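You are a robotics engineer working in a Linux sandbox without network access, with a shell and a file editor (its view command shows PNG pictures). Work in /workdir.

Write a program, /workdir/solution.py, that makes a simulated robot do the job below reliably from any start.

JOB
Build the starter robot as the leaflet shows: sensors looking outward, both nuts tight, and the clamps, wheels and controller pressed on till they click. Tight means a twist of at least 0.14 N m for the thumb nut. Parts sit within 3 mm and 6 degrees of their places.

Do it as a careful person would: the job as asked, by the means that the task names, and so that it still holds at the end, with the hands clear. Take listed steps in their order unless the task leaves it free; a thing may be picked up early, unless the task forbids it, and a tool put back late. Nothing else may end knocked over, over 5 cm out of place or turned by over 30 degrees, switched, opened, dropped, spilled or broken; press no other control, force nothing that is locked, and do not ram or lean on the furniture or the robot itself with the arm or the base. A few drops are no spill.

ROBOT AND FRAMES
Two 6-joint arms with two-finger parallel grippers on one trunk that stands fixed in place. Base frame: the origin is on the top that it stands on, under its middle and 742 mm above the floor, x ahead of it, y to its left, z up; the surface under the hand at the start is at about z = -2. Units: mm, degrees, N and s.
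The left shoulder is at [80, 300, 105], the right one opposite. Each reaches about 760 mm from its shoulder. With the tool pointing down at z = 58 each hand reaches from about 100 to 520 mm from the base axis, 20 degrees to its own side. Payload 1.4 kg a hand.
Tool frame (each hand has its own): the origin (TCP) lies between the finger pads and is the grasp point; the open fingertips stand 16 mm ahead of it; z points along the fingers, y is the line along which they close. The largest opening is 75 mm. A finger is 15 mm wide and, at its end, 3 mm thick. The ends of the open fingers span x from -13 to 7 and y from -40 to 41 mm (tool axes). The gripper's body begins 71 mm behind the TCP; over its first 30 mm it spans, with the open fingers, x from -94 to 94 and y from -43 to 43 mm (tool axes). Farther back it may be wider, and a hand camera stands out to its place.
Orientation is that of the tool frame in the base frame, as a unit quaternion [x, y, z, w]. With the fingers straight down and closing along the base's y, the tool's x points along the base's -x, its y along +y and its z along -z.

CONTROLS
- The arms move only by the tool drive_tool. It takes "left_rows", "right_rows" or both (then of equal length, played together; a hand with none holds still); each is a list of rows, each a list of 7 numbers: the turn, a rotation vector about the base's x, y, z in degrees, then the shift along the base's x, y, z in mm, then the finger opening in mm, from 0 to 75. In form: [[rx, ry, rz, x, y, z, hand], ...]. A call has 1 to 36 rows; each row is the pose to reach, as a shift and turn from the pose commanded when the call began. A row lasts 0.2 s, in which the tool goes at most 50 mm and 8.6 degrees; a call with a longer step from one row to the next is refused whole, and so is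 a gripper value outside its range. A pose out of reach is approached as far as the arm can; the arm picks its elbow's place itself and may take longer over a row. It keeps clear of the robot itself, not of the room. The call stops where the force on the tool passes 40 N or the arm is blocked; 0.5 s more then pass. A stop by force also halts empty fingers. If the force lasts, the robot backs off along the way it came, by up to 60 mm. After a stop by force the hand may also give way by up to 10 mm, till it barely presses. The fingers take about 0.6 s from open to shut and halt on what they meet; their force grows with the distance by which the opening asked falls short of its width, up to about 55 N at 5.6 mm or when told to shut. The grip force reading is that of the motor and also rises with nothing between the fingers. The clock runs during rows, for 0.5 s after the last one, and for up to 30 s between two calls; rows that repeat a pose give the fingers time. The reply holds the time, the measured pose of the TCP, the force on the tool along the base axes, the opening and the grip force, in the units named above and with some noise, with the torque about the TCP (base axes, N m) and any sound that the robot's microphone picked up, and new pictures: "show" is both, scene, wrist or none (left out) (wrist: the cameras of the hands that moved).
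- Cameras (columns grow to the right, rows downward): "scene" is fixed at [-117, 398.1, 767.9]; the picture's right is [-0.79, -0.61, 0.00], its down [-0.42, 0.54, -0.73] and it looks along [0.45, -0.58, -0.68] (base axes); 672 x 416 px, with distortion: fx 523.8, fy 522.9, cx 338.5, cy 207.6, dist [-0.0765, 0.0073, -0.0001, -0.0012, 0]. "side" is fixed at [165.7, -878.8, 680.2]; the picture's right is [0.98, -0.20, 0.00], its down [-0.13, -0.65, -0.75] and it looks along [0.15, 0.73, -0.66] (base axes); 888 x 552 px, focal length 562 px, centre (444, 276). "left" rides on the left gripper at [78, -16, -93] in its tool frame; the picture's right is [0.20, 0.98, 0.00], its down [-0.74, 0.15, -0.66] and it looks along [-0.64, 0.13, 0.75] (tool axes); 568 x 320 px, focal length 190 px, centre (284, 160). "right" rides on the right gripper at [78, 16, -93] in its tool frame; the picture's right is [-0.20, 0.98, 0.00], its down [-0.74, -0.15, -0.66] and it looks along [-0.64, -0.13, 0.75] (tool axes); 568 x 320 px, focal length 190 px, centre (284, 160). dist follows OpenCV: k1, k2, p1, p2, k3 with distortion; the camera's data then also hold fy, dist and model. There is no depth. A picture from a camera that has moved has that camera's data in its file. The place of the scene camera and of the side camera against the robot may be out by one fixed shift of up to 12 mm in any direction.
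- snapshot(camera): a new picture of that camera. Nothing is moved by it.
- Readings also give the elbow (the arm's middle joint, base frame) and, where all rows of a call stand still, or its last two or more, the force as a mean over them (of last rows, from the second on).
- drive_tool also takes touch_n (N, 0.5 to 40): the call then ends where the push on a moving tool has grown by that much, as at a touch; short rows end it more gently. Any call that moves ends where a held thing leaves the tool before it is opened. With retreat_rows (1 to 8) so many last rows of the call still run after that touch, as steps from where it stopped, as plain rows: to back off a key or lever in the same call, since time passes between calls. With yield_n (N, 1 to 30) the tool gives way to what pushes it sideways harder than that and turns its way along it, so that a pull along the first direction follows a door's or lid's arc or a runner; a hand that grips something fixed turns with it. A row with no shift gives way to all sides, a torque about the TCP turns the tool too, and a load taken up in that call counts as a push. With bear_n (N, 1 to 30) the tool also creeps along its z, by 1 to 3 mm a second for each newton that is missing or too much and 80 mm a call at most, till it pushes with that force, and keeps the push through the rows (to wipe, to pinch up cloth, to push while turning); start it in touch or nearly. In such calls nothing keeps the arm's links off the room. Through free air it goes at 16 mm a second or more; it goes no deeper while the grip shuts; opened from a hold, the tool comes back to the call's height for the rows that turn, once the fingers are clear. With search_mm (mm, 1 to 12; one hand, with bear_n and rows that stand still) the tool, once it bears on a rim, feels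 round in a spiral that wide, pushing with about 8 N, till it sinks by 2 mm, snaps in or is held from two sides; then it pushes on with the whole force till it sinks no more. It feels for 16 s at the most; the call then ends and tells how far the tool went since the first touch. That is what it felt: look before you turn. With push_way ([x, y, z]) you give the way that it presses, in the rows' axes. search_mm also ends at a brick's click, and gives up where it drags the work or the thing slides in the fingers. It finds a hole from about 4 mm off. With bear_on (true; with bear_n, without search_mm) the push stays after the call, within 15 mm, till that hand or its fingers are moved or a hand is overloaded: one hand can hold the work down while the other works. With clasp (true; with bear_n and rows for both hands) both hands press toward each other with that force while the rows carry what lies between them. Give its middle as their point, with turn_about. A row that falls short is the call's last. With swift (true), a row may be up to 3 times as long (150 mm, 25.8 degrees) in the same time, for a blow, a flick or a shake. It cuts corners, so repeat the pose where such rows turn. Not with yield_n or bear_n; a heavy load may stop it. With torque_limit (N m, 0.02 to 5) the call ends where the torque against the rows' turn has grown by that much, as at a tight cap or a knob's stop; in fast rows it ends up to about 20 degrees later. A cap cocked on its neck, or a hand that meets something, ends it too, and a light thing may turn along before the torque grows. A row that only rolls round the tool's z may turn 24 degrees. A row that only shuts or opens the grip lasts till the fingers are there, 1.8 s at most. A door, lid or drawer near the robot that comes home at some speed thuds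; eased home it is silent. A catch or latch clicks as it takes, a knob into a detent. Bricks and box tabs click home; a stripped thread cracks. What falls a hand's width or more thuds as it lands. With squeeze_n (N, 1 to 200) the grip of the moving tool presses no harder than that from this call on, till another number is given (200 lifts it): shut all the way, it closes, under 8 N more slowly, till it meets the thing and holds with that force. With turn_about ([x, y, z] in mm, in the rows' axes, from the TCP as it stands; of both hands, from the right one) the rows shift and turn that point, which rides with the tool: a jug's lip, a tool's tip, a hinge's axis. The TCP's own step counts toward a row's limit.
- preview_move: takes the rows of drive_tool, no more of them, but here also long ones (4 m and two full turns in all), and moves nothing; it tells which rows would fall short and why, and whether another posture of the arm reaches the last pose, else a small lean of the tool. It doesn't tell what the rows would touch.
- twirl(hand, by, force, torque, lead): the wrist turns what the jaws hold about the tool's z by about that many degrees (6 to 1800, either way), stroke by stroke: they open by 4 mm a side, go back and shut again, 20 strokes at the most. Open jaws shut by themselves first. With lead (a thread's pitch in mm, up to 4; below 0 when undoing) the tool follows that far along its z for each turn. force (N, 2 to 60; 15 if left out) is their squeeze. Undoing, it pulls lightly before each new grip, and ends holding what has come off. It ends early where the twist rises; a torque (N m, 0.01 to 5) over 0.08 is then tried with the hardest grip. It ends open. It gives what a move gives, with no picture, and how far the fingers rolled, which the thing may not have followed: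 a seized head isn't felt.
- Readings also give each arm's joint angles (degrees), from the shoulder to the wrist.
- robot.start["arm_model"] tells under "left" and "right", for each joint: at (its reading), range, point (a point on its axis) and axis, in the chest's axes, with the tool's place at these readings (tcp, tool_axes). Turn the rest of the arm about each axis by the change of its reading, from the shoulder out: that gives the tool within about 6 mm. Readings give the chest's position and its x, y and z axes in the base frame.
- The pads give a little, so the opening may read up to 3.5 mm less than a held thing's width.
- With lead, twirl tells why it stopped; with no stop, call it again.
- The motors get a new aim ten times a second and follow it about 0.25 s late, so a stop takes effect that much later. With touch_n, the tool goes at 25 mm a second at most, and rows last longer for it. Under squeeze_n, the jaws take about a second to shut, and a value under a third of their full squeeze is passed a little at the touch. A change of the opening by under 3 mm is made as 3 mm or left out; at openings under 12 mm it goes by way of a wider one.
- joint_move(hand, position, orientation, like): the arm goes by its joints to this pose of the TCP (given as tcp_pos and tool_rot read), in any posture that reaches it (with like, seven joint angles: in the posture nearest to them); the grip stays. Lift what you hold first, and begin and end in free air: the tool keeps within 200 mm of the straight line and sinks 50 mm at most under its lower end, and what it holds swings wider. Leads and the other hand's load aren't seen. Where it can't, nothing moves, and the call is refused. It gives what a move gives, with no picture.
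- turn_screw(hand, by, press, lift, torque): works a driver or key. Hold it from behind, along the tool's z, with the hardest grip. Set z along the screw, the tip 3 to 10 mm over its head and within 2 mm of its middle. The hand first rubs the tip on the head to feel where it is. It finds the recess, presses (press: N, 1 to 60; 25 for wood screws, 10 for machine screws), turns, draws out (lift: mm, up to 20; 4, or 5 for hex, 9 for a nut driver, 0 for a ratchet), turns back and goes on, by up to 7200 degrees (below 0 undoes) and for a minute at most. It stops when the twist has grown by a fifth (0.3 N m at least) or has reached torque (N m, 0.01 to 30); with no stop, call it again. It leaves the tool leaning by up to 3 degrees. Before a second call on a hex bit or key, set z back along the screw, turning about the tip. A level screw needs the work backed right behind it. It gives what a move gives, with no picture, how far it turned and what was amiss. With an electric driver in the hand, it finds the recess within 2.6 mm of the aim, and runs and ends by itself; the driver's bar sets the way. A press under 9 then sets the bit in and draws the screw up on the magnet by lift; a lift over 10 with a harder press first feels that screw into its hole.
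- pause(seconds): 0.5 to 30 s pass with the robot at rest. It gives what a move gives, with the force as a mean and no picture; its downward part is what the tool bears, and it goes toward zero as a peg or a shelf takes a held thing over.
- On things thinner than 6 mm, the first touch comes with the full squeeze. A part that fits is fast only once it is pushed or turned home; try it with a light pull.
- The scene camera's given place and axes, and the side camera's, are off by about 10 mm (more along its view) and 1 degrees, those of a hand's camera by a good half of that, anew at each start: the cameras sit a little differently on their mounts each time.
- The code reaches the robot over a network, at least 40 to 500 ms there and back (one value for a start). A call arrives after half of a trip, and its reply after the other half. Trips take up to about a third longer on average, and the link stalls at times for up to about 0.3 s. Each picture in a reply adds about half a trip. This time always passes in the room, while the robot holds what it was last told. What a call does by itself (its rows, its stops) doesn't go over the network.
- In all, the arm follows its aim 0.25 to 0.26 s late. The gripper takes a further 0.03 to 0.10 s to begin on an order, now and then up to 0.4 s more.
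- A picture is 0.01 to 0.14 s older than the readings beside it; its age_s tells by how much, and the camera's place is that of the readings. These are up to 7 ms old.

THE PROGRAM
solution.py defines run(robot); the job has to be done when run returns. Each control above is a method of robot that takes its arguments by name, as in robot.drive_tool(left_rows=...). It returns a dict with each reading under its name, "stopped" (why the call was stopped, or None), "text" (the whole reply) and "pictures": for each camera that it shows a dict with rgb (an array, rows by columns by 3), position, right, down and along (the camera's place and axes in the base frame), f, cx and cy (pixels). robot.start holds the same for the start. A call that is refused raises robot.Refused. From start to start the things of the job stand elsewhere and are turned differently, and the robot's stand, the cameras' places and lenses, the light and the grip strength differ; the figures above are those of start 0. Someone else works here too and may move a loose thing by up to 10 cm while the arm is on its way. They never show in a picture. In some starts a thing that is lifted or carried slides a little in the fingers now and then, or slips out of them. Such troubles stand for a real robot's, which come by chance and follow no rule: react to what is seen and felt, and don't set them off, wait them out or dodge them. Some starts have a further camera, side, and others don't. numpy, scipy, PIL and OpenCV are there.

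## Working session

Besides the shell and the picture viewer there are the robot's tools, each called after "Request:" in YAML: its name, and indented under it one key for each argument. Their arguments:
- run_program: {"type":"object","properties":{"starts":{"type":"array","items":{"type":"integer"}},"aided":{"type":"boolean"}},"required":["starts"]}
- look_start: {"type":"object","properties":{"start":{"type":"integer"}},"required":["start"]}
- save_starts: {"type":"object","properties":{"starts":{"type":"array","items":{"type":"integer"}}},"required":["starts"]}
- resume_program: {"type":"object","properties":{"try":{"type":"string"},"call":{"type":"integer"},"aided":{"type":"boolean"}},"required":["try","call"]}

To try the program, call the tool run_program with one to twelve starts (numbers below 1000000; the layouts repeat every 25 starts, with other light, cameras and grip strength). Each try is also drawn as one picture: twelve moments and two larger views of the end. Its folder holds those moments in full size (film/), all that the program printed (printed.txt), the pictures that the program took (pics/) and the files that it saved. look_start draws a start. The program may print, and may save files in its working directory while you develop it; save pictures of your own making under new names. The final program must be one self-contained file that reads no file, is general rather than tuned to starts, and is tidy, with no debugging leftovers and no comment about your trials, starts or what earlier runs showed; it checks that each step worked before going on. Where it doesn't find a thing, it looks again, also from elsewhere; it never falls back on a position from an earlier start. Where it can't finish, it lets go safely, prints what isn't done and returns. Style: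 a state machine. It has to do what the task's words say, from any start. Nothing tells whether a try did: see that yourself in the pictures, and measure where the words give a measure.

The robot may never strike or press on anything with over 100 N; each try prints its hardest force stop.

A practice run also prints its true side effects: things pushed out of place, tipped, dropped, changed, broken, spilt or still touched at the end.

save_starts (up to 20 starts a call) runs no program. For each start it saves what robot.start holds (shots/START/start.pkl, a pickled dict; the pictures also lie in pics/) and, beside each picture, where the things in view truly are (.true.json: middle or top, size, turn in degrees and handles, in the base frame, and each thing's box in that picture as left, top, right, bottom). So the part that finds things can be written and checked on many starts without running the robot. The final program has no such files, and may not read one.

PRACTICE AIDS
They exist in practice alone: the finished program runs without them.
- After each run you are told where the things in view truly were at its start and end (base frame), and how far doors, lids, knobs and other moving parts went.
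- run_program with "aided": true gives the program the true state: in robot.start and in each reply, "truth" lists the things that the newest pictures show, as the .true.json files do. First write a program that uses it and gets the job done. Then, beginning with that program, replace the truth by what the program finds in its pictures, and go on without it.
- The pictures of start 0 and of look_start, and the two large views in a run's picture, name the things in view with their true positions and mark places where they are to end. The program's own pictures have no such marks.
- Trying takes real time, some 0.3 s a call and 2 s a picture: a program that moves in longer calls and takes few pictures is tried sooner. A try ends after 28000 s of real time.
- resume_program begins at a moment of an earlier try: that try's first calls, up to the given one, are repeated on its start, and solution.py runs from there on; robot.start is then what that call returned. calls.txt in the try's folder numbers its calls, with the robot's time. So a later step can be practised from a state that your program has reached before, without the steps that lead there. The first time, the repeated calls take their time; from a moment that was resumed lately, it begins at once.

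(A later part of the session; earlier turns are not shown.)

```bash
cd /workdir && cat src/h_room.py src/i_eyes.py
```

```text
# ------------------------------------------------------------------ the room that the arms have

HAND_HULL = Solid([box((-92, 13), (-50, 50), (-110, -55), DARK), box((-88, -55), (-45, 45), (-60, -45), DARK),
                   box((55, 97), (-36, 36), (-130, -82), DARK), rod(-44, 0, 36, (-250, -110), DARK, 8)])
HAND_POINTS = HAND_HULL.skeleton(12)
HAND = Kind("hand", 0, Solid(HAND_HULL.pieces + fingers(0).pieces))
LINK = Kind("link", 0, Solid([rod(0, 0, 55, (-45, 45), DARK, 8)]))
FIXTURES = Solid([rod(0, 0, 62, (0, 120), DARK), rod(-15, 0, 40, (120, 700), DARK),
                  *[rod(*BASE[hand][:2], 55, (0, 170), DARK) for hand in HANDS],
                  *[box((14, 106), (BASE[hand][1] - 108, BASE[hand][1] + 108), (-5, 8), DARK) for hand in HANDS]])
AMPLE, FAR = 22.0, 33.0
WALLS = np.array([610.0, 200.0])
INWARD = {"left": -1, "right": 1}
DRAWN_IN, TUCKED = (0, 102, 80), (-10, 121, 81)


def folded(swing, fold=TUCKED, roll=0.0):
    """The posture in which the shoulder, elbow and wrist take this fold."""
    return np.r_[swing, fold, 0, np.clip(roll, -45, 45)]


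def link_points(hand, joints):
    """Points along the middle of an arm, from its shoulder by way of its wrist motor to its camera."""
    frames = joint_frames(hand, joints)
    marks = [*(frame[:3, 3] for frame in frames[1:4]), *carry(frames[4], [(-50, 0, 0), (0, 0, 0)]),
             *carry(frames[-1], [(-50, 0, -70), (0, 0, -25), (55, 0, -95)])]
    return np.vstack([np.linspace(a, b, int(length(b - a) / 35) + 2) for a, b in zip(marks, marks[1:])])


@functools.lru_cache(maxsize=None)
def finger_shape(gap):
    solid = fingers(gap, 8)
    return solid, solid.skeleton(3)


def gap_between(one, other, pose):
    """The distance between two (solid, points) pairs, the other at pose in the frame of the one."""
    if length(carry(pose, other[0].middle) - one[0].middle) > one[0].radius + other[0].radius + FAR:
        return FAR
    return min(one[0].distance(carry(pose, other[1]), FAR), other[0].distance(carry(inv(pose), one[1]), FAR))


def paced(postures, spares):
    """Some of the closely spaced postures of a leg: more of them near its ends and where there is little room."""
    index = 0
    while index < len(postures):
        index += int(np.clip(min(min(spares[index:index + 6]) / 5, 1 + index, (len(postures) - index + 1) / 2), 1, 4))
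        yield postures[index - 1]


class Room:
    """The arms and the things, and the free ways among them."""

    def __init__(self, robot):
        self.robot, self.world, self.things, self.clicked = robot, World(), [], False
        self.setbacks, self.slides, self.dice = 0, 0, np.random.default_rng(0)
        self.arms = [Arm(hand, self.world, self.call) for hand in HANDS]
        self.take_in(robot.start)

    def take_in(self, reply):
        for arm in self.arms:
            arm.read(reply)
        self.clicked |= bool(re.search("click|snap", str(reply.get("heard"))))
        for arm in self.arms:
            if arm.held and arm.gap < min(arm.grasp.pinch.width - 5, 6):
                raise Lost(arm.held)
        return reply

    def call(self, control, **arguments):
        try:
            return self.take_in(getattr(self.robot, control)(**arguments))
        except self.robot.Refused as refusal:
            raise Trouble(f"{control} was refused: {refusal}")

    def other(self, arm):
        return self.arms[arm is self.arms[0]]

    def holder(self, thing):
        return next((arm for arm in self.arms if arm.held is thing), None)

    def pose(self, thing):
        arm = self.holder(thing)
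        return (arm.tool if arm else self.world.pose(thing.place)) @ thing.offset

    def add(self, kind, rest, pose, spread):
        thing = Thing(kind, self.world.new_place(), rest)
        self.world.put(thing.place, pose @ inv(rest), spread)
        self.things.append(thing)
        return thing

    def obstacles(self, *ignored):
        """The kinds and poses of the things that lie about, and of an arm that is at work."""
        obstacles = [(thing.kind, self.pose(thing)) for thing in self.things if thing not in ignored and not self.holder(thing)]
        for arm in self.arms:
            if arm.busy and arm not in ignored:
                obstacles += [(HAND, arm.tool)] + [(LINK, shift(*point)) for point in link_points(arm.hand, arm.joints)[:-11:2]]
        return obstacles

    def clearance(self, arm, tool, gap, obstacles, load=None):
        """How many mm the arm has to spare with its tool at this pose; the fingers need none, the rest some."""
        table, back, hand, tips = self.world.table, inv(tool), (HAND_HULL, HAND_POINTS), finger_shape(round(gap))
        hull = carry(tool, HAND_POINTS)
        spare = [AMPLE, carry(tool, tips[0].corners)[:, 2].min() - table, hull[:, 2].min() - table - 3,
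                 FIXTURES.distance(np.vstack([hull, carry(tool, tips[0].corners)]), FAR) - 6]
        if load:
            spare.append(carry(tool @ load.offset, load.kind.solid.corners)[:, 2].min() - table)
        for kind, pose in obstacles:
            shape, tall = (kind.solid, kind.skeleton), kind.name == "leaflet"
            spare += [gap_between(tips, shape, back @ pose) - 8 * tall, gap_between(hand, shape, back @ pose) - 3 - 8 * tall]
            if tall:
                links = carry(inv(pose), link_points(arm.hand, inverse(arm.hand, tool))[7:-8])
                spare += [kind.solid.distance(links, 80) - 50, (WALLS - links[:, :2]).min() - 45,
                          (WALLS - carry(inv(pose), hull)[:, :2]).min() - 15]
            if load:
                spare.append(gap_between((load.kind.solid, load.kind.skeleton), shape, inv(load.offset) @ back @ pose))
        return min(spare)

    def raised(self, arm, joints, height):
        """The posture with the tool lifted to this height."""
        pose = forward(arm.hand, joints)
        return np.clip(inverse(arm.hand, shift(z=max(height - pose[2, 3], 0)) @ pose), LOWEST + 4, HIGHEST - 4)

    def route(self, arm, goal, gap):
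        """Postures that lead to the posture goal through free air, with more room the farther they are from the two ends."""
        start, obstacles = arm.joints, self.obstacles(arm)

        def spare(joints):
            return self.clearance(arm, self.world.tool(arm.hand, joints), gap, obstacles, arm.held)

        ends, ways = np.array([forward(arm.hand, joints)[:3, 3] for joints in (start, goal)]), []
        least = np.array([spare(start), spare(goal)]) - 1
        detours = [[]] + [[self.raised(arm, start, height), *drawn_in, self.raised(arm, goal, height)]
                          for drawn_in in ([], *([folded(joints[0], fold, joints[5]) for joints in (start, goal)] for fold in (DRAWN_IN, TUCKED)))
                          for height in (85, 110, 140)]
        for detour in detours:
            marks = [start, *detour, goal]
            legs = [postures_between(arm.hand, a, b, 11) for a, b in zip(marks, marks[1:])]
            spares = [[spare(joints) for joints in leg] for leg in legs]
            wished = [min(18, *least + length(ends - forward(arm.hand, joints)[:3, 3]) / 5) for leg in legs for joints in leg]
            if np.hstack(spares).min() >= min(8, *least):
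                ways.append(((wished - np.hstack(spares)).max(), [joints for leg in zip(legs, spares) for joints in paced(*leg)]))
                if ways[-1][0] < len(ways):
                    break
        if not ways:
            raise Trouble(f"the {arm.hand} arm has no free way")
        return min(ways, key=lambda way: way[0])[1] + [goal]

    def travel(self, arm, goal, opening=None, **options):
        """Takes the arm to the posture goal; the other arm first gets out of its way, unless it is at work."""
        postures = self.route(arm, goal, max(arm.gap, opening or 0))
        if not self.other(arm).busy:
            self.make_way(self.other(arm), np.vstack([link_points(arm.hand, joints) for joints in postures]))
        return self.follow(arm, postures, opening, **options)

    def make_way(self, arm, swept):
        """Folds the arm and swings it aside if it is near these points."""
        def distance(joints):
            return length(link_points(arm.hand, joints)[:, None] - swept).min()

        aside = [folded(swing * INWARD[arm.hand]) for swing in (0, -25, 25, -50, -75, 50, -100, 75, -125, 100)]
        for joints in sorted([arm.joints, *aside], key=lambda joints: -min(distance(joints), 215)):
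            if distance(joints) > 180 and joints is arm.joints:
                return
            if distance(joints) > 180 and self.clearance(arm, self.world.tool(arm.hand, joints), arm.gap, self.obstacles(arm)) > 5:
                with contextlib.suppress(Trouble):
                    self.follow(arm, self.route(arm, joints, arm.gap))
                    return
        raise Trouble(f"the {arm.hand} arm cannot get out of the way")

    def follow(self, arm, postures, opening=None, **options):
        """Plays the postures, and goes on after a row that fell a little short."""
        goal = postures[-1]
        for _ in range(5):
            reply = arm.play(postures + [goal] * ("show" in options), opening, **options)
            misses = np.abs(np.subtract(postures, arm.joints)).max(1)
            if reply["stopped"] or "meet" in reply["text"]:
                break
            if misses[-1] < 5 or length(apart(forward(arm.hand, arm.joints), forward(arm.hand, goal))) < 12:
                arm.free_lag = arm.lag
                return reply
            postures = postures[misses.argmin() + 1:] or [goal]
        raise Trouble(f"the {arm.hand} arm did not arrive")


# ------------------------------------------------------------------ keeping track of things with the hand cameras

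SEEN, WELL_SEEN = 0.3, 0.5
NUDGES = np.array([(0, 0, 0), (2, 2, 2), (7, 7, 5)])
SLIPS = np.array([(0.7, 1.5, 0.8, 0.5, 0.6, 0.5, 1), (0.7, 1.5, 0.8, 2, 0.6, 2, 5), (2, 10, 2, 3, 0.6, 3, 5)])


class Watcher(Room):
    def find_mount(self, arm, pictures):
        """Finds how the camera sits on the hand from the fingers in (picture, gap, up) triples."""
        usual = pose = inv(MOUNTS[arm.hand])
        firmness = 1 / np.array([0.4, 0.4, 0.4, 3, 3, 7]) ** 2
        for reach, blur in ((24, 10), (20, 8), (14, 5), (10, 3), (6, 2), (4, 1), (3, 0.6)):
            matches = [Match(picture, [(fingers(gap), pose), (housing(arm.hand, gap), pose)], 0, up, reach)
                       for picture, gap, up in pictures]
            for _ in range(4):
                back = restep(inv(pose))
                weight, pull = (np.mean(terms, 0) for terms in zip(*[match.pull(pose, blur) for match in matches]))
                pose = pose @ to_pose(np.linalg.solve(weight + (back.T * firmness) @ back,
                                                      pull + back.T @ (firmness * to_step(usual @ inv(pose)))))
        arm.mount = inv(pose)

    def in_view(self, arm, picture, farthest):
        """The things that the picture should show, the largest first."""
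        sizes = {}
        for thing in self.things:
            middle = carry(inv(arm.camera) @ self.pose(thing), thing.kind.solid.middle)
            size = thing.kind.solid.radius / max(middle[2], 1) * picture.f
            if middle[2] > 30 and length(middle) < farthest + thing.kind.solid.radius and picture.holds(picture.project(middle), -size / 2):
                sizes[thing] = size
        return sorted(sizes, key=sizes.get, reverse=True)

    def scene(self, arm, things):
        view, hand, other = inv(arm.camera), inv(arm.mount), self.other(arm)
        return ([(thing.kind.solid, view @ self.pose(thing)) for thing in things] +
                [(fingers(arm.gap), hand), (housing(arm.hand, arm.gap), hand)] + [(fingers(other.gap), view @ other.tool)] * other.busy)

    def sighting(self, arm, picture, things, thing, doubts, enough=WELL_SEEN):
        """Fits a thing under ever wider doubts till it is well seen; gives the best fit and the index of its doubt."""
        scene, which, best = self.scene(arm, things), things.index(thing), (Sighting(SAME), 0)
        for index, doubt in enumerate(doubts):
            seen = sight(picture, scene, which, arm.camera[2, :3], doubt + shape_doubt(*scene[which]), gloss=0.6)
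            if seen.count > 15 and seen.support > 1.15 * best[0].support:
                best = seen, index
            if best[0].support > enough:
                break
        return best

    def track(self, arm, picture, things, thing, nudges):
        """Fits a thing on the table where it is expected, or else as if nudged, and learns from it; gives its support."""
        slopes = self.world.slopes(arm.hand, arm.joints, thing.place, self.pose(thing))
        doubt, own = slopes @ self.world.cov @ slopes.T, slopes[:, thing.place]
        seen, index = self.sighting(arm, picture, things, thing, [2 * doubt + own * nudge ** 2 @ own.T for nudge in nudges])
        if seen.support > SEEN:
            self.world.loosen(thing.place, nudges[index])
            self.world.learn(slopes, seen.weight, seen.pull)
        return seen.support

    def track_held(self, arm, picture, things):
        """Fits the thing in the fingers, which may have slid, most of all up or down; gives its support."""
        thing, up = arm.held, np.r_[0, 0, 0, arm.tool[2, :3] * (1, 0, 1)]
        thing.offset = arm.first_hold
        ways = restep(shift(z=-PAD) @ thing.offset) @ np.c_[np.eye(6), up]
        doubts = [ways * spread ** 2 @ ways.T for spread in SLIPS]
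        seen, index = self.sighting(arm, picture, things, thing, doubts, SEEN)
        if seen.support > SEEN:
            thing.offset = thing.offset @ to_pose(seen.step(thing.kind.solid, doubts[index]))
        return seen.support

    def track_fitted(self, arm, picture, things, thing):
        """Fits a part in its seat, out of which it may stand; gives its support."""
        way = np.r_[0, 0, 0, thing.seat.way @ thing.offset[:3, :3]]
        doubt = np.diag([1, 1, 1, 0.1, 0.1, 0.1]) + 3 ** 2 * np.outer(way, way)
        seen, _ = self.sighting(arm, picture, things, thing, [doubt])
        if seen.support > SEEN:
            thing.offset = thing.offset @ to_pose(way * (way @ seen.step(thing.kind.solid, doubt)))
        return seen.support

    def look(self, arm, reply, *wanted):
        """Takes in the picture of a reply; gives the support of each thing that it tried."""
        picture = Picture(reply["pictures"][arm.hand])
        things = self.in_view(arm, picture, 300)
        loose = [thing for thing in things if thing.kind.pinches and not thing.seat and not self.holder(thing) and thing not in wanted]
        supports = {thing: self.track_fitted(arm, picture, things, thing) if thing.seat else
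                    self.track(arm, picture, things, thing, NUDGES if thing in wanted else NUDGES[:1])
                    for thing in [*wanted, *loose[:3]] if thing in things and not self.holder(thing)}
        if arm.held in things:
            supports[arm.held] = self.track_held(arm, picture, things)
        return collections.defaultdict(float, supports)
```

```bash
cd /workdir && cat src/ib_survey.py src/j_plans.py
```

```text
# ------------------------------------------------------------------ looking over the table

CELLS = np.mgrid[-90:900:25, -750:751:25, 10:11].reshape(3, -1).T.astype(float)
NARROW = 14.0
CLEAR_FIND, LEAFLET_FOUND = 0.38, 150


def stated_camera(data):
    pose = shift(*data["position"])
    pose[:3, :3] = Rotation.from_matrix(np.c_[data["right"], data["down"], data["along"]]).as_matrix()
    return pose


def around(point, width):
    """A bell of height 1 over the cells of the table."""
    return np.exp(-0.5 * (length(CELLS[:, :2] - point[:2]) / width) ** 2)


class Surveyor(Watcher):
    def __init__(self, robot):
        super().__init__(robot)
        self.leaflet, self.unseen, self.upset, self.fitted = None, np.ones(len(CELLS)), set(), []
        self.odd, self.shown = np.zeros((2, len(CELLS)))
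        self.views = [(arm, arm.joints, Picture(robot.start["pictures"][arm.hand])) for arm in self.arms]
        for arm, _, picture in self.views:
            self.find_mount(arm, [(picture, arm.gap, arm.camera[2, :3])])

    def middle(self, thing):
        return carry(self.pose(thing), thing.kind.solid.middle)

    def all_of(self, kind):
        return [thing for thing in self.things if thing.kind is kind]

    def loose(self, thing):
        return bool(thing.kind.colours) and not thing.seat and not self.holder(thing)

    def forget(self, thing):
        """Drops what is known of a thing and of what is fitted on it, and draws the next looks to where it was."""
        self.unseen += 3 * around(self.middle(thing), 70)
        gone = [thing] + self.fitted * (thing.kind is KINDS["chassis"])
        self.things = [other for other in self.things if other not in gone]

    def unexplained(self):
        """For each cell of the table, how much of it doesn't look bare though no known thing is near."""
        outlines = np.vstack([carry(self.pose(thing), thing.kind.skeleton) for thing in self.things if not self.holder(thing)])
        return self.odd / (self.shown + 0.3) * (KDTree(outlines[:, :2]).query(CELLS[:, :2])[0] > 25)

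    def hand_views(self):
        return [(picture, self.world.tool(arm.hand, joints) @ arm.mount) for arm, joints, picture in self.views]

    def locate_leaflet(self):
        """Finds the leaflet in the first pictures, or else with the arms tucked in and turned to and fro."""
        fixed = [data for camera, data in self.robot.start["pictures"].items() if camera not in HANDS]
        for swing in (None, 0, 35, -35, 70):
            for arm in self.arms * (swing is not None):
                goal = folded(self.views[HANDS.index(arm.hand)][1][0] + max(swing, 0) * INWARD[arm.hand], roll=swing)
                reply = self.follow(arm, postures_between(arm.hand, arm.joints, goal, 30), NARROW, show="both")
                self.views.append((arm, arm.joints, Picture(reply["pictures"][arm.hand])))
                fixed[0] = reply["pictures"]["scene"]
            pose, score = find_leaflet([(Picture(data), stated_camera(data)) for data in fixed] + self.hand_views())
            if score > LEAFLET_FOUND:
                self.leaflet = self.add(KINDS["leaflet"], SAME, pose, 0)
                return
        raise Trouble("the leaflet was not found")

    def refine_leaflet(self):
        pose, score = find_leaflet(self.hand_views()[-10:], self.pose(self.leaflet))
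        if score > LEAFLET_FOUND:
            self.world.put(self.leaflet.place, pose, 0)

    def kit_area(self, points):
        """How likely a part is to lie at these points: the kit is spread in front of the leaflet and beside it."""
        along, back, _ = np.moveaxis(carry(inv(self.pose(self.leaflet)), points), -1, 0)
        return (np.clip((590 - np.abs(along)) / 170, 0, 1) * np.clip((560 + back) / 160, 0, 1) *
                (back < np.where(np.abs(along) < 200, 20, 170)))

    def sharpness(self, arm, tool):
        """For each cell of the table, how well the hand's camera shows it from this pose, from 0 to 1."""
        picture, view, hand = self.views[HANDS.index(arm.hand)][2], inv(tool @ arm.mount), inv(arm.mount)
        points = carry(view, CELLS)
        seen = (points[:, 2] > 20) & picture.holds(picture.project(points), 22) & (length(points) < FARTHEST + 40)
        scene = [(fingers(NARROW + 10), hand), (fingers(0), hand), (housing(arm.hand, NARROW), hand), (FIXTURES, view),
                 (LEAFLET, view @ self.pose(self.leaflet))]
        seen[seen] = render(scene, points[seen] / points[seen, 2:], np.zeros(3))[0] < 0
        return seen * np.clip((FARTHEST + 40 - length(points)) / 150, 0, 1)

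    def viewpoints(self, margin):
        """The poses from which the table can be looked at, each with its arm and what it shows."""
        found, leaflet = [], self.pose(self.leaflet)
        obstacles = self.obstacles() + [(self.leaflet.kind, leaflet @ shift(x, -margin)) for x in (-margin, margin)]
        stances = [(reach, 105, 0, roll) for reach in (170, 250, 330, 410) for roll in (-100, -50, 0, 50, 100)]
        stances += [(reach, height, tilt, roll) for reach, height, tilt in ((490, 105, -15), (580, 105, -35)) for roll in (-80, -35, 0, 35, 80)]
        for arm, swing, (reach, height, tilt, roll) in itertools.product(self.arms, range(-75, 106, 15), stances):
            tool = (shift(*BASE[arm.hand][:2], height) @ turn(z=swing * INWARD[arm.hand]) @ shift(reach) @
                    turn(y=tilt) @ DOWN @ turn(z=roll))
            if (self.kit_area(tool[:3, 3]) > 0 and joint_room(arm.joints_for(tool)) > 2 and
                    self.clearance(arm, tool, NARROW, obstacles) > 12):
                found.append((arm, tool, self.sharpness(arm, tool)))
        return found

    def spot(self, arm, picture):
        """The clear finds of a picture, no two at one place, and the kinds looked for; doubtful ones draw the next looks."""
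        chassis = KINDS["chassis"]
        built = [thing for thing in self.things if thing.seat or self.holder(thing) or thing is self.leaflet]
        built += self.all_of(chassis) * any(thing.seat for thing in built)
        robot = [(FIXTURES, inv(arm.camera)), (HAND.solid, inv(arm.camera) @ self.other(arm).tool)]
        view = Overhead(picture, arm.camera, self.world.table, self.scene(arm, built) + robot, lambda points: self.kit_area(points) > 0)
        kinds = [kind for kind in KINDS.values() if kind.colours and sum(thing.kind is kind for thing in built) < kind.count]
        if self.fitted and chassis in kinds:
            pieces = CHASSIS.pieces + [piece for thing in self.fitted for piece in placed(thing.offset, thing.kind.solid.pieces)]
            colours = [BLUE, *{thing.kind.colours[0] for thing in self.fitted} - {BLACK, CREAM}]
            finds = [replace(find, kind=chassis, support=find.support * (1 + len(self.fitted) / 60))
                     for find in view.finds(replace(chassis, solid=Solid(pieces), colours=colours), [SAME])]
            kinds = [chassis]
        else:
            finds = [find for kind in kinds for find in view.finds(kind, kind.rests if kind in self.upset else [SAME])]
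        clear = []
        for find in sorted(finds, key=lambda find: -find.score - find.support - min(find.kind.solid.radius, 30) / 100):
            if any(length(unit(find.middle) * length(other.middle) - other.middle) <
                   0.75 * max(find.kind.solid.radius, min(other.kind.solid.radius, 45)) for other in clear):
                continue
            if find.support > CLEAR_FIND and find.shown > 0.7 and find.hue > 0:
                clear.append(find)
            elif find.support > 0.3 and find.hue > 0.3 and len(self.all_of(find.kind)) < find.kind.count:
                self.unseen *= 1 + 3 * around(carry(arm.camera, find.middle), 20)
        return clear, view, kinds

    def surprise(self, arm, find, thing):
        """The slopes, weight and size of the turn and shift from where a thing is expected to a find."""
        middle, found = self.middle(thing), arm.camera @ find.pose
        slopes = self.world.slopes(arm.hand, arm.joints, thing.place, shift(*middle))[2:]
        sight_line, period = np.r_[0, unit(carry(arm.camera, find.middle) - arm.camera[:3, 3])], thing.kind.period(find.rest)
        yaw = (yaw_of(found @ inv(self.pose(thing))) + period / 2) % period - period / 2
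        alike = find.rest is thing.offset and abs(yaw) < 30
        weight = np.diag([alike * (period > 45) / 7 ** 2, *[1 / 2.5 ** 2] * 3]) - np.outer(sight_line, sight_line) / 2.51 ** 2
        return slopes, weight, np.r_[yaw, carry(arm.camera, find.middle) - middle], alike

    def oddness(self, arm, find, thing):
        slopes, weight, miss, _ = self.surprise(arm, find, thing)
        return miss @ np.linalg.solve(np.eye(4) + weight @ slopes @ self.world.cov @ slopes.T, weight @ miss)

    def credit(self, arm, find, thing):
        """Learns from a find that shows this thing."""
        slopes, weight, miss, alike = self.surprise(arm, find, thing)
        self.world.learn(slopes, weight, weight @ miss)
        worth = np.clip((find.support - 0.3) / 0.15, 0, 1.5) * min(250 / length(find.middle), 1) ** 2
        thing.belief, thing.lead = min(thing.belief + worth, 2.3), min(thing.lead + (1 if alike else -1) * find.lead * worth, 0.3)
        if thing.lead < 0:
            thing.offset, thing.lead = find.rest, -thing.lead
            self.world.put(thing.place, arm.camera @ find.pose @ inv(find.rest), (3, 3, 7))

    def scan(self, arm, reply):
        """Takes in the parts that the picture of a reply shows, and doubts those that it should show and doesn't."""
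        picture = Picture(reply["pictures"][arm.hand])
        self.views.append((arm, arm.joints, picture))
        self.unseen *= 1 - 0.8 * self.sharpness(arm, arm.tool)
        finds, view, kinds = self.spot(arm, picture)
        self.odd, self.shown = view.clutter(CELLS) + (self.odd, self.shown)
        missed = [thing for thing in self.things if self.loose(thing) and thing.kind in kinds]
        while finds:
            pairs = [(self.oddness(arm, find, thing), find, thing) for find in finds for thing in missed if thing.kind is find.kind]
            oddness, find, thing = min(pairs + [(20, finds[0], None)], key=lambda pair: pair[0])
            finds.remove(find)
            missed = [other for other in missed if other is not thing]
            self.credit(arm, find, thing or self.add(find.kind, find.rest, arm.camera @ find.pose, (200, 200, 40)))
        for thing in missed:
            thing.belief -= 0.7 * view.shows(carry(inv(arm.camera), self.middle(thing)))
        self.weed(missed)

    def weed(self, missed):
        """Forgets things that are disbelieved, one too many of their kind, or a piece of a larger one."""
        for kind in KINDS.values():
            ranked = sorted(self.all_of(kind), key=lambda thing: -thing.belief - 9 * (not self.loose(thing)) + 0.1 * (thing in missed))
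            larger = [other for other in self.things if other.kind.solid.radius > kind.solid.radius + 5 and other.belief > 1]
            for index, thing in enumerate(ranked):
                within = any(other.kind.solid.distance(carry(inv(self.pose(other)), [self.middle(thing)]), 9) < 3 and
                             (other not in missed or thing in missed) for other in larger)
                if self.loose(thing) and (thing.belief < 0 or within or (index >= kind.count and ranked[kind.count - 1].sure)):
                    self.things.remove(thing)

    def lacking(self, kinds):
        return [kind for kind in kinds if sum(thing.sure for thing in self.all_of(kind)) < kind.count]

    def at_hand(self, kind):
        """Whether a loose part of this kind is known for sure."""
        return any(thing.sure and self.loose(thing) for thing in self.all_of(kind))

    def survey(self, kinds, looks):
        """Looks from one place after another till a part of this one kind, or all parts of these kinds, are known for sure."""
        used = []
        for count in range(looks):
            if not self.lacking(kinds) or (len(kinds) == 1 and self.at_hand(*kinds)):
                break
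            if count in (0, 5, 10):
                if count:
                    self.refine_leaflet()
                viewpoints = self.viewpoints(50 if len(self.views) < 9 else 10)
            interest = self.unseen * self.kit_area(CELLS) * np.maximum(40 * self.unexplained() - 5, 1)
            interest *= any(len(self.all_of(kind)) < kind.count for kind in kinds)
            interest += sum(4 * around(self.middle(thing), 15) for thing in self.things if thing.kind in kinds and not thing.sure)
            arm, tool, _ = max(viewpoints, key=lambda view: view[2] @ interest * all(length(apart(view[1], old)) > 30 for old in used))
            used.append(tool)
            with contextlib.suppress(Trouble):
                self.scan(arm, self.travel(arm, arm.joints_for(tool), None if arm.held else NARROW, show="wrist"))


# ------------------------------------------------------------------ choosing arms, grasps and places

LOOSE, HOVER = 3.0, 50.0
RELAY_COST = 12.0
FOOTPRINT = np.vstack([np.linspace(a, b, 9) for a, b in itertools.pairwise(
    [(30, -60, 0), (46, -44, 0), (59, 8, 0), (59, 48, 0), (46, 60, 0), (0, 60, 0), (-46, 60, 0), (-59, 48, 0), (-59, 8, 0), (-46, -44, 0), (-30, -60, 0), (30, -60, 0)])])
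HULL_CORNERS = HAND_HULL.corners[ConvexHull(HAND_HULL.corners).vertices]


@dataclass(eq=False)
class Stance:
    """How an arm holds a part at a station: the grasp, and which of the part's twins it is taken on."""
    station: "Station"
    arm: Arm
    grasp: Grasp
    twin: np.ndarray
    cost: float


class Station:
    """A pose of a part and the ways in which the arms can hold it there; their room is checked when they are asked for."""

    def __init__(self, room, kind, pose, obstacles, cost=0.0, seat=None, rest=None, lies=None):
        self.room, self.kind, self.pose, self.obstacles, self.checked = room, kind, pose, obstacles, {}
        self.seat, self.rest, self.lies = seat, rest, lies
        self.tools = (pose @ np.array(kind.twins))[None] @ np.array([grasp.tool for grasp in kind.grasps])[:, None]
        self.hovers = self.tools @ shift(z=-HOVER)
        lean = np.arccos(np.clip(-self.tools[..., 2, 2], -1, 1)) / RAD
        cost = cost + (lean / (11 if seat else 20)) ** 2 + np.array([grasp.pinch.cost / 2 for grasp in kind.grasps])[:, None]
        cost = cost + room.dice.uniform(0, 4 * room.setbacks, cost.shape)
        if seat:
            chassis = pose @ inv(seat.pose)
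            self.hovers = shift(*chassis[:3, :3] @ seat.way * (seat.entry + 3) + (0, 0, 25)) @ self.tools
            self.tools = shift(*chassis[:3, :3] @ seat.way * seat.short) @ self.tools
            cost = cost + 1 - self.tools[..., :2, 0] @ unit(chassis[:2, 3] - pose[:2, 3])
        height = (self.tools[..., 2, :3] @ HULL_CORNERS.T).min(-1) + self.tools[..., 2, 3] - room.world.table
        self.costs = []
        for arm in room.arms:
            off = room.world.state[FIRST[arm.hand] + OFFSETS]
            spare = np.minimum(*(joint_room(inverse(arm.hand, tools) - off) for tools in (self.tools, self.hovers)))
            crowded = np.maximum(320 - length(pose[:2, 3] - BASE[room.other(arm).hand][:2]), 0) / 6
            self.costs.append(np.where((spare > 4) & (lean < (3 if seat and seat.hold == "thread" else 62)) & (height > 2), cost + crowded + np.maximum(16 - spare, 0) ** 2 / 40, np.inf))
        self.bounds = np.min(self.costs, axis=2)

    def surcharge(self, costs):
        """Adds to what each arm's stances cost."""
        self.costs = [old + new for old, new in zip(self.costs, costs)]
        self.bounds = np.min(self.costs, axis=2)

    def best(self, side, index):
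        """The cheapest stance with room for this arm and grasp, or None."""
        if (side, index) not in self.checked:
            arm, grasp, costs = self.room.arms[side], self.kind.grasps[index], self.costs[side][index]
            gap, best = grasp.pinch.width + LOOSE if self.seat else grasp.pinch.gap, None
            for twin in np.argsort(costs):
                if costs[twin] >= (best.cost if best else np.inf):
                    break
                tool, hover = self.room.over_floor(self.tools[index, twin], grasp.pinch), self.hovers[index, twin]
                spare = AMPLE if tool[2, 3] - self.tools[index, twin, 2, 3] < 5 else -1
                for pose in (tool, between(tool, hover, 0.3), hover):
                    spare = min(spare, self.room.clearance(arm, pose, gap, self.obstacles)) if spare > -1 else spare
                cost = costs[twin] + 6 * max(1.5 - spare, 0)
                if spare > (-0.5 if self.seat else 0.5) and cost < (best.cost if best else np.inf):
                    best = Stance(self, arm, grasp, self.kind.twins[twin], cost)
            self.checked[side, index] = best
            self.bounds[side, index] = best.cost if best else np.inf
        return self.checked[side, index]


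class InHand:
    """Stands for the station of a part that an arm holds already."""

    def __init__(self, arm):
        self.bounds = np.full((len(HANDS), len(arm.held.kind.grasps)), np.inf)
        misses = [length(to_step(arm.held.offset @ grasp.tool)) for grasp in arm.held.kind.grasps]
        key = HANDS.index(arm.hand), np.argmin(misses)
        self.bounds[key], self.checked = 0, {key: Stance(self, arm, arm.grasp, SAME, 0)}

    def best(self, side, index):
        return self.checked[side, index]


def carry_costs(heres, theres):
    """The least that it can cost to carry a part from each of some stations to each of others."""
    bounds = np.array([there.bounds for there in theres]).reshape(len(theres), -1)
    return np.array([(here.bounds.ravel() + bounds).min(1) for here in heres])


def settle(here, there):
    """The two stances that seem cheapest for a carry, or None if they had yet to be checked."""
    key = np.unravel_index((here.bounds + there.bounds).argmin(), here.bounds.shape)
    if key in here.checked and key in there.checked:
        return here.best(*key), there.best(*key)
    if here.best(*key):
        there.best(*key)
    return None


def first_carry(starts, goals, relays=(), stops=0):
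    """The cost and the first two stances of the cheapest way from a start to a goal with so many stops at relays."""
    legs = list(zip([starts] + [[take for _, take in relays]] * stops, [[put for put, _ in relays]] * stops + [goals]))
    while starts and goals and (relays or not stops):
        totals, sources = np.zeros(len(starts)), []
        for heres, theres in legs:
            costs = totals[:, None] + carry_costs(heres, theres)
            totals = costs.min(0)
            sources.append(costs.argmin(0))
        if np.isinf(totals.min()):
            break
        index, carries = totals.argmin(), []
        for (heres, theres), source in zip(legs[::-1], sources[::-1]):
            carries.append(settle(heres[source[index]], theres[index]))
            index = source[index]
        if all(carries):
            return totals.min(), carries[-1]
    return np.inf, None


def awkwardness(chassis):
    """How badly the chassis stands for one hand to work on its rear while the other holds its front."""
    rear, front, costs = carry(chassis, (0, 45, 0))[:2], carry(chassis, (0, -17, 0))[:2], []
    for worker, helper in itertools.permutations(BASE[hand][:2] for hand in HANDS):
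        strains = np.maximum(np.abs([length(rear - worker) - 320, length(front - helper) - 440]) - (60, 90), 0) / 25
        facing = np.arccos(np.clip(unit(front - rear) @ unit(unit(helper - front) + unit(rear - worker)), -1, 1)) / RAD
        costs.append(strains @ strains + (facing / 20) ** 2)
    return min(costs)


class Planner(Surveyor):
    @property
    def chassis(self):
        return self.all_of(KINDS["chassis"])[0]

    def over_floor(self, tool, pinch):
        """The tool's pose, raised as far as its fingertips need to clear the floor of the pinch."""
        lowest = carry(tool, finger_shape(round(pinch.gap))[0].corners)[:, 2].min()
        return shift(z=max(self.world.table + pinch.floor - lowest, 0)) @ tool

    def room_at(self, points, *ignored):
        """How far each of these points on the table is from the nearest thing."""
        outlines = [carry(pose, kind.skeleton) for kind, pose in self.obstacles(*ignored)]
        outlines += [FIXTURES.skeleton(15), CELLS[self.unexplained() > 0.25]]
        behind = carry(inv(self.pose(self.leaflet)), points)[:, 1] > -30
        return KDTree(np.vstack(outlines)[:, :2]).query(points[:, :2])[0] * (self.kit_area(points) > 0.4) * ~behind

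    def free_spots(self, kind, *ignored):
        """Roomy places that were seen to be bare and that one arm or both reach well, each with a cost."""
        room = self.room_at(CELLS, *ignored) - kind.solid.radius
        strain = [(np.maximum(np.abs(length(CELLS[:, :2] - BASE[hand][:2]) - 330) - 70, 0) / 50) ** 2 for hand in HANDS]
        cost = np.where(room > 18, (np.maximum(70 - room, 0) / 25) ** 2 + 30 * np.maximum(0.8 - self.shown, 0), np.inf)
        cost += length(CELLS - self.middle(self.chassis)) / 150
        spots = {}
        for wanted in (*strain, sum(strain)):
            total = cost + wanted
            for _ in range(3):
                spots[total.argmin()] = cost[total.argmin()]
                total = np.where(length(CELLS - CELLS[total.argmin()]) < 60, np.inf, total)
        return [(CELLS[index], cost) for index, cost in spots.items()]

    def relays(self, kind, *ignored):
        """Pairs of stations at which a part can be put down, if need be leaning so that it tips upright, and taken again."""
        obstacles, pairs = self.obstacles(*ignored), []
        for ((x, y, _), cost), (rest, leans) in itertools.product(self.free_spots(kind, *ignored), kind.stands()):
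            for yaw in np.arange(0, kind.period(rest), 45):
                lies = shift(x, y, self.world.table) @ turn(z=yaw) @ rest
                take = Station(self, kind, lies, obstacles)
                for lean in leans:
                    pose = lies @ turn(y=lean)
                    pose = shift(z=self.world.table - carry(pose, kind.solid.corners)[:, 2].min()) @ pose
                    pairs.append((Station(self, kind, pose, obstacles, RELAY_COST + cost + (lean / 9) ** 2, rest=rest, lies=lies), take))
        return pairs

    def seat_stations(self, seats):
        return [Station(self, seat.kind, self.pose(self.chassis) @ seat.pose, self.obstacles(), seat=seat) for seat in seats]

    def plan_slide(self):
        """The part by which to slide the chassis over the table to a handier pose, and the stances at both ends."""
        handle = next((thing for thing in self.fitted if thing.kind is KINDS["deck"]), self.chassis)
        built, start = [self.chassis, *self.fitted], self.pose(self.chassis)
        offset, steps = inv(start) @ self.pose(handle), np.arange(-150, 151, 15)
        moves = [(shift(x, y) @ start @ turn(z=yaw), np.hypot(x, y) / 60 + abs(yaw) / 90)
                 for x in steps for y in steps for yaw in range(-105, 106, 15)]
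        moves = sorted(((cost + awkwardness(pose), pose) for pose, cost in moves), key=lambda move: move[0])
        moves = [move for move in moves if move[0] < awkwardness(start) - 0.5]
        moves = moves[:150] + moves[150::len(moves) // 500 + 1]
        swept = [carry(between(start, pose, share), FOOTPRINT) for _, pose in moves for share in np.linspace(0, 1, 9)]
        rooms = self.room_at(np.reshape(swept, (-1, 3)), *built).reshape(-1, 9, len(FOOTPRINT)).min(2)
        tight = np.maximum(np.minimum(rooms[:, 0], 16) - rooms.min(1), 0) ** 2 / 12 + 4 * (rooms[:, 1:] < 4).sum(1) ** 2
        obstacles = self.obstacles(*built)
        goals = [Station(self, handle.kind, moves[index][1] @ offset, obstacles, moves[index][0] + tight[index])
                 for index in np.argsort([cost for cost, _ in moves] + tight)[:120]]
        stances = first_carry([Station(self, handle.kind, start @ offset, self.obstacles(handle))], goals)[1]
        if not stances:
            raise Trouble("the chassis cannot be brought to a handier place")
        log("slide", stances[0].arm.hand, apart(start, stances[1].station.pose @ inv(offset)), round(awkwardness(start)), round(awkwardness(stances[1].station.pose @ inv(offset))), round(stances[1].cost))
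        return handle, *stances

    def stance_at(self, kind, pose, *ignored, seat=None):
        """The best stance for taking hold of a part at this pose."""
        station = Station(self, kind, pose, self.obstacles(*ignored), seat=seat)
        stances = first_carry([station], [station])[1]
        if not stances:
            raise Awkward(f"no hand gets at the {kind.name}")
        return stances[0]

    def plan(self, seats, regrasp=False):
        """The part to take next for one of these seats, and the stances to take it and to put it."""
        kind = seats[0].kind
        starts = ({InHand(arm): arm.held for arm in self.arms if arm.held} or
                  {Station(self, kind, self.pose(thing), self.obstacles(thing), 5 * (not thing.sure)): thing
                   for thing in self.all_of(kind) if self.loose(thing)})
        goals, relays = self.seat_stations(seats), None
        if not first_carry(goals, goals)[1]:
            raise Awkward(f"no hand gets at the place of the {kind.name}")
        cost, stances = first_carry(list(starts), goals)
        cost += 5 * RELAY_COST * regrasp
        for stops in (1, 2):
            if cost > (RELAY_COST + 8) * stops ** 2:
                relays = relays or self.relays(kind)
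                cost, stances = min((cost, stances), first_carry(list(starts), goals, relays, stops), key=lambda way: way[0])
        if not stances:
            raise Trouble(f"no {kind.name} can be brought to its place")
        log("plan", kind.name, round(cost), stances[0].arm.hand, self.middle(starts[stances[0].station])[:2], stances[1].station.pose[:2, 3], tilts(stances))
        return starts[stances[0].station], *stances
```

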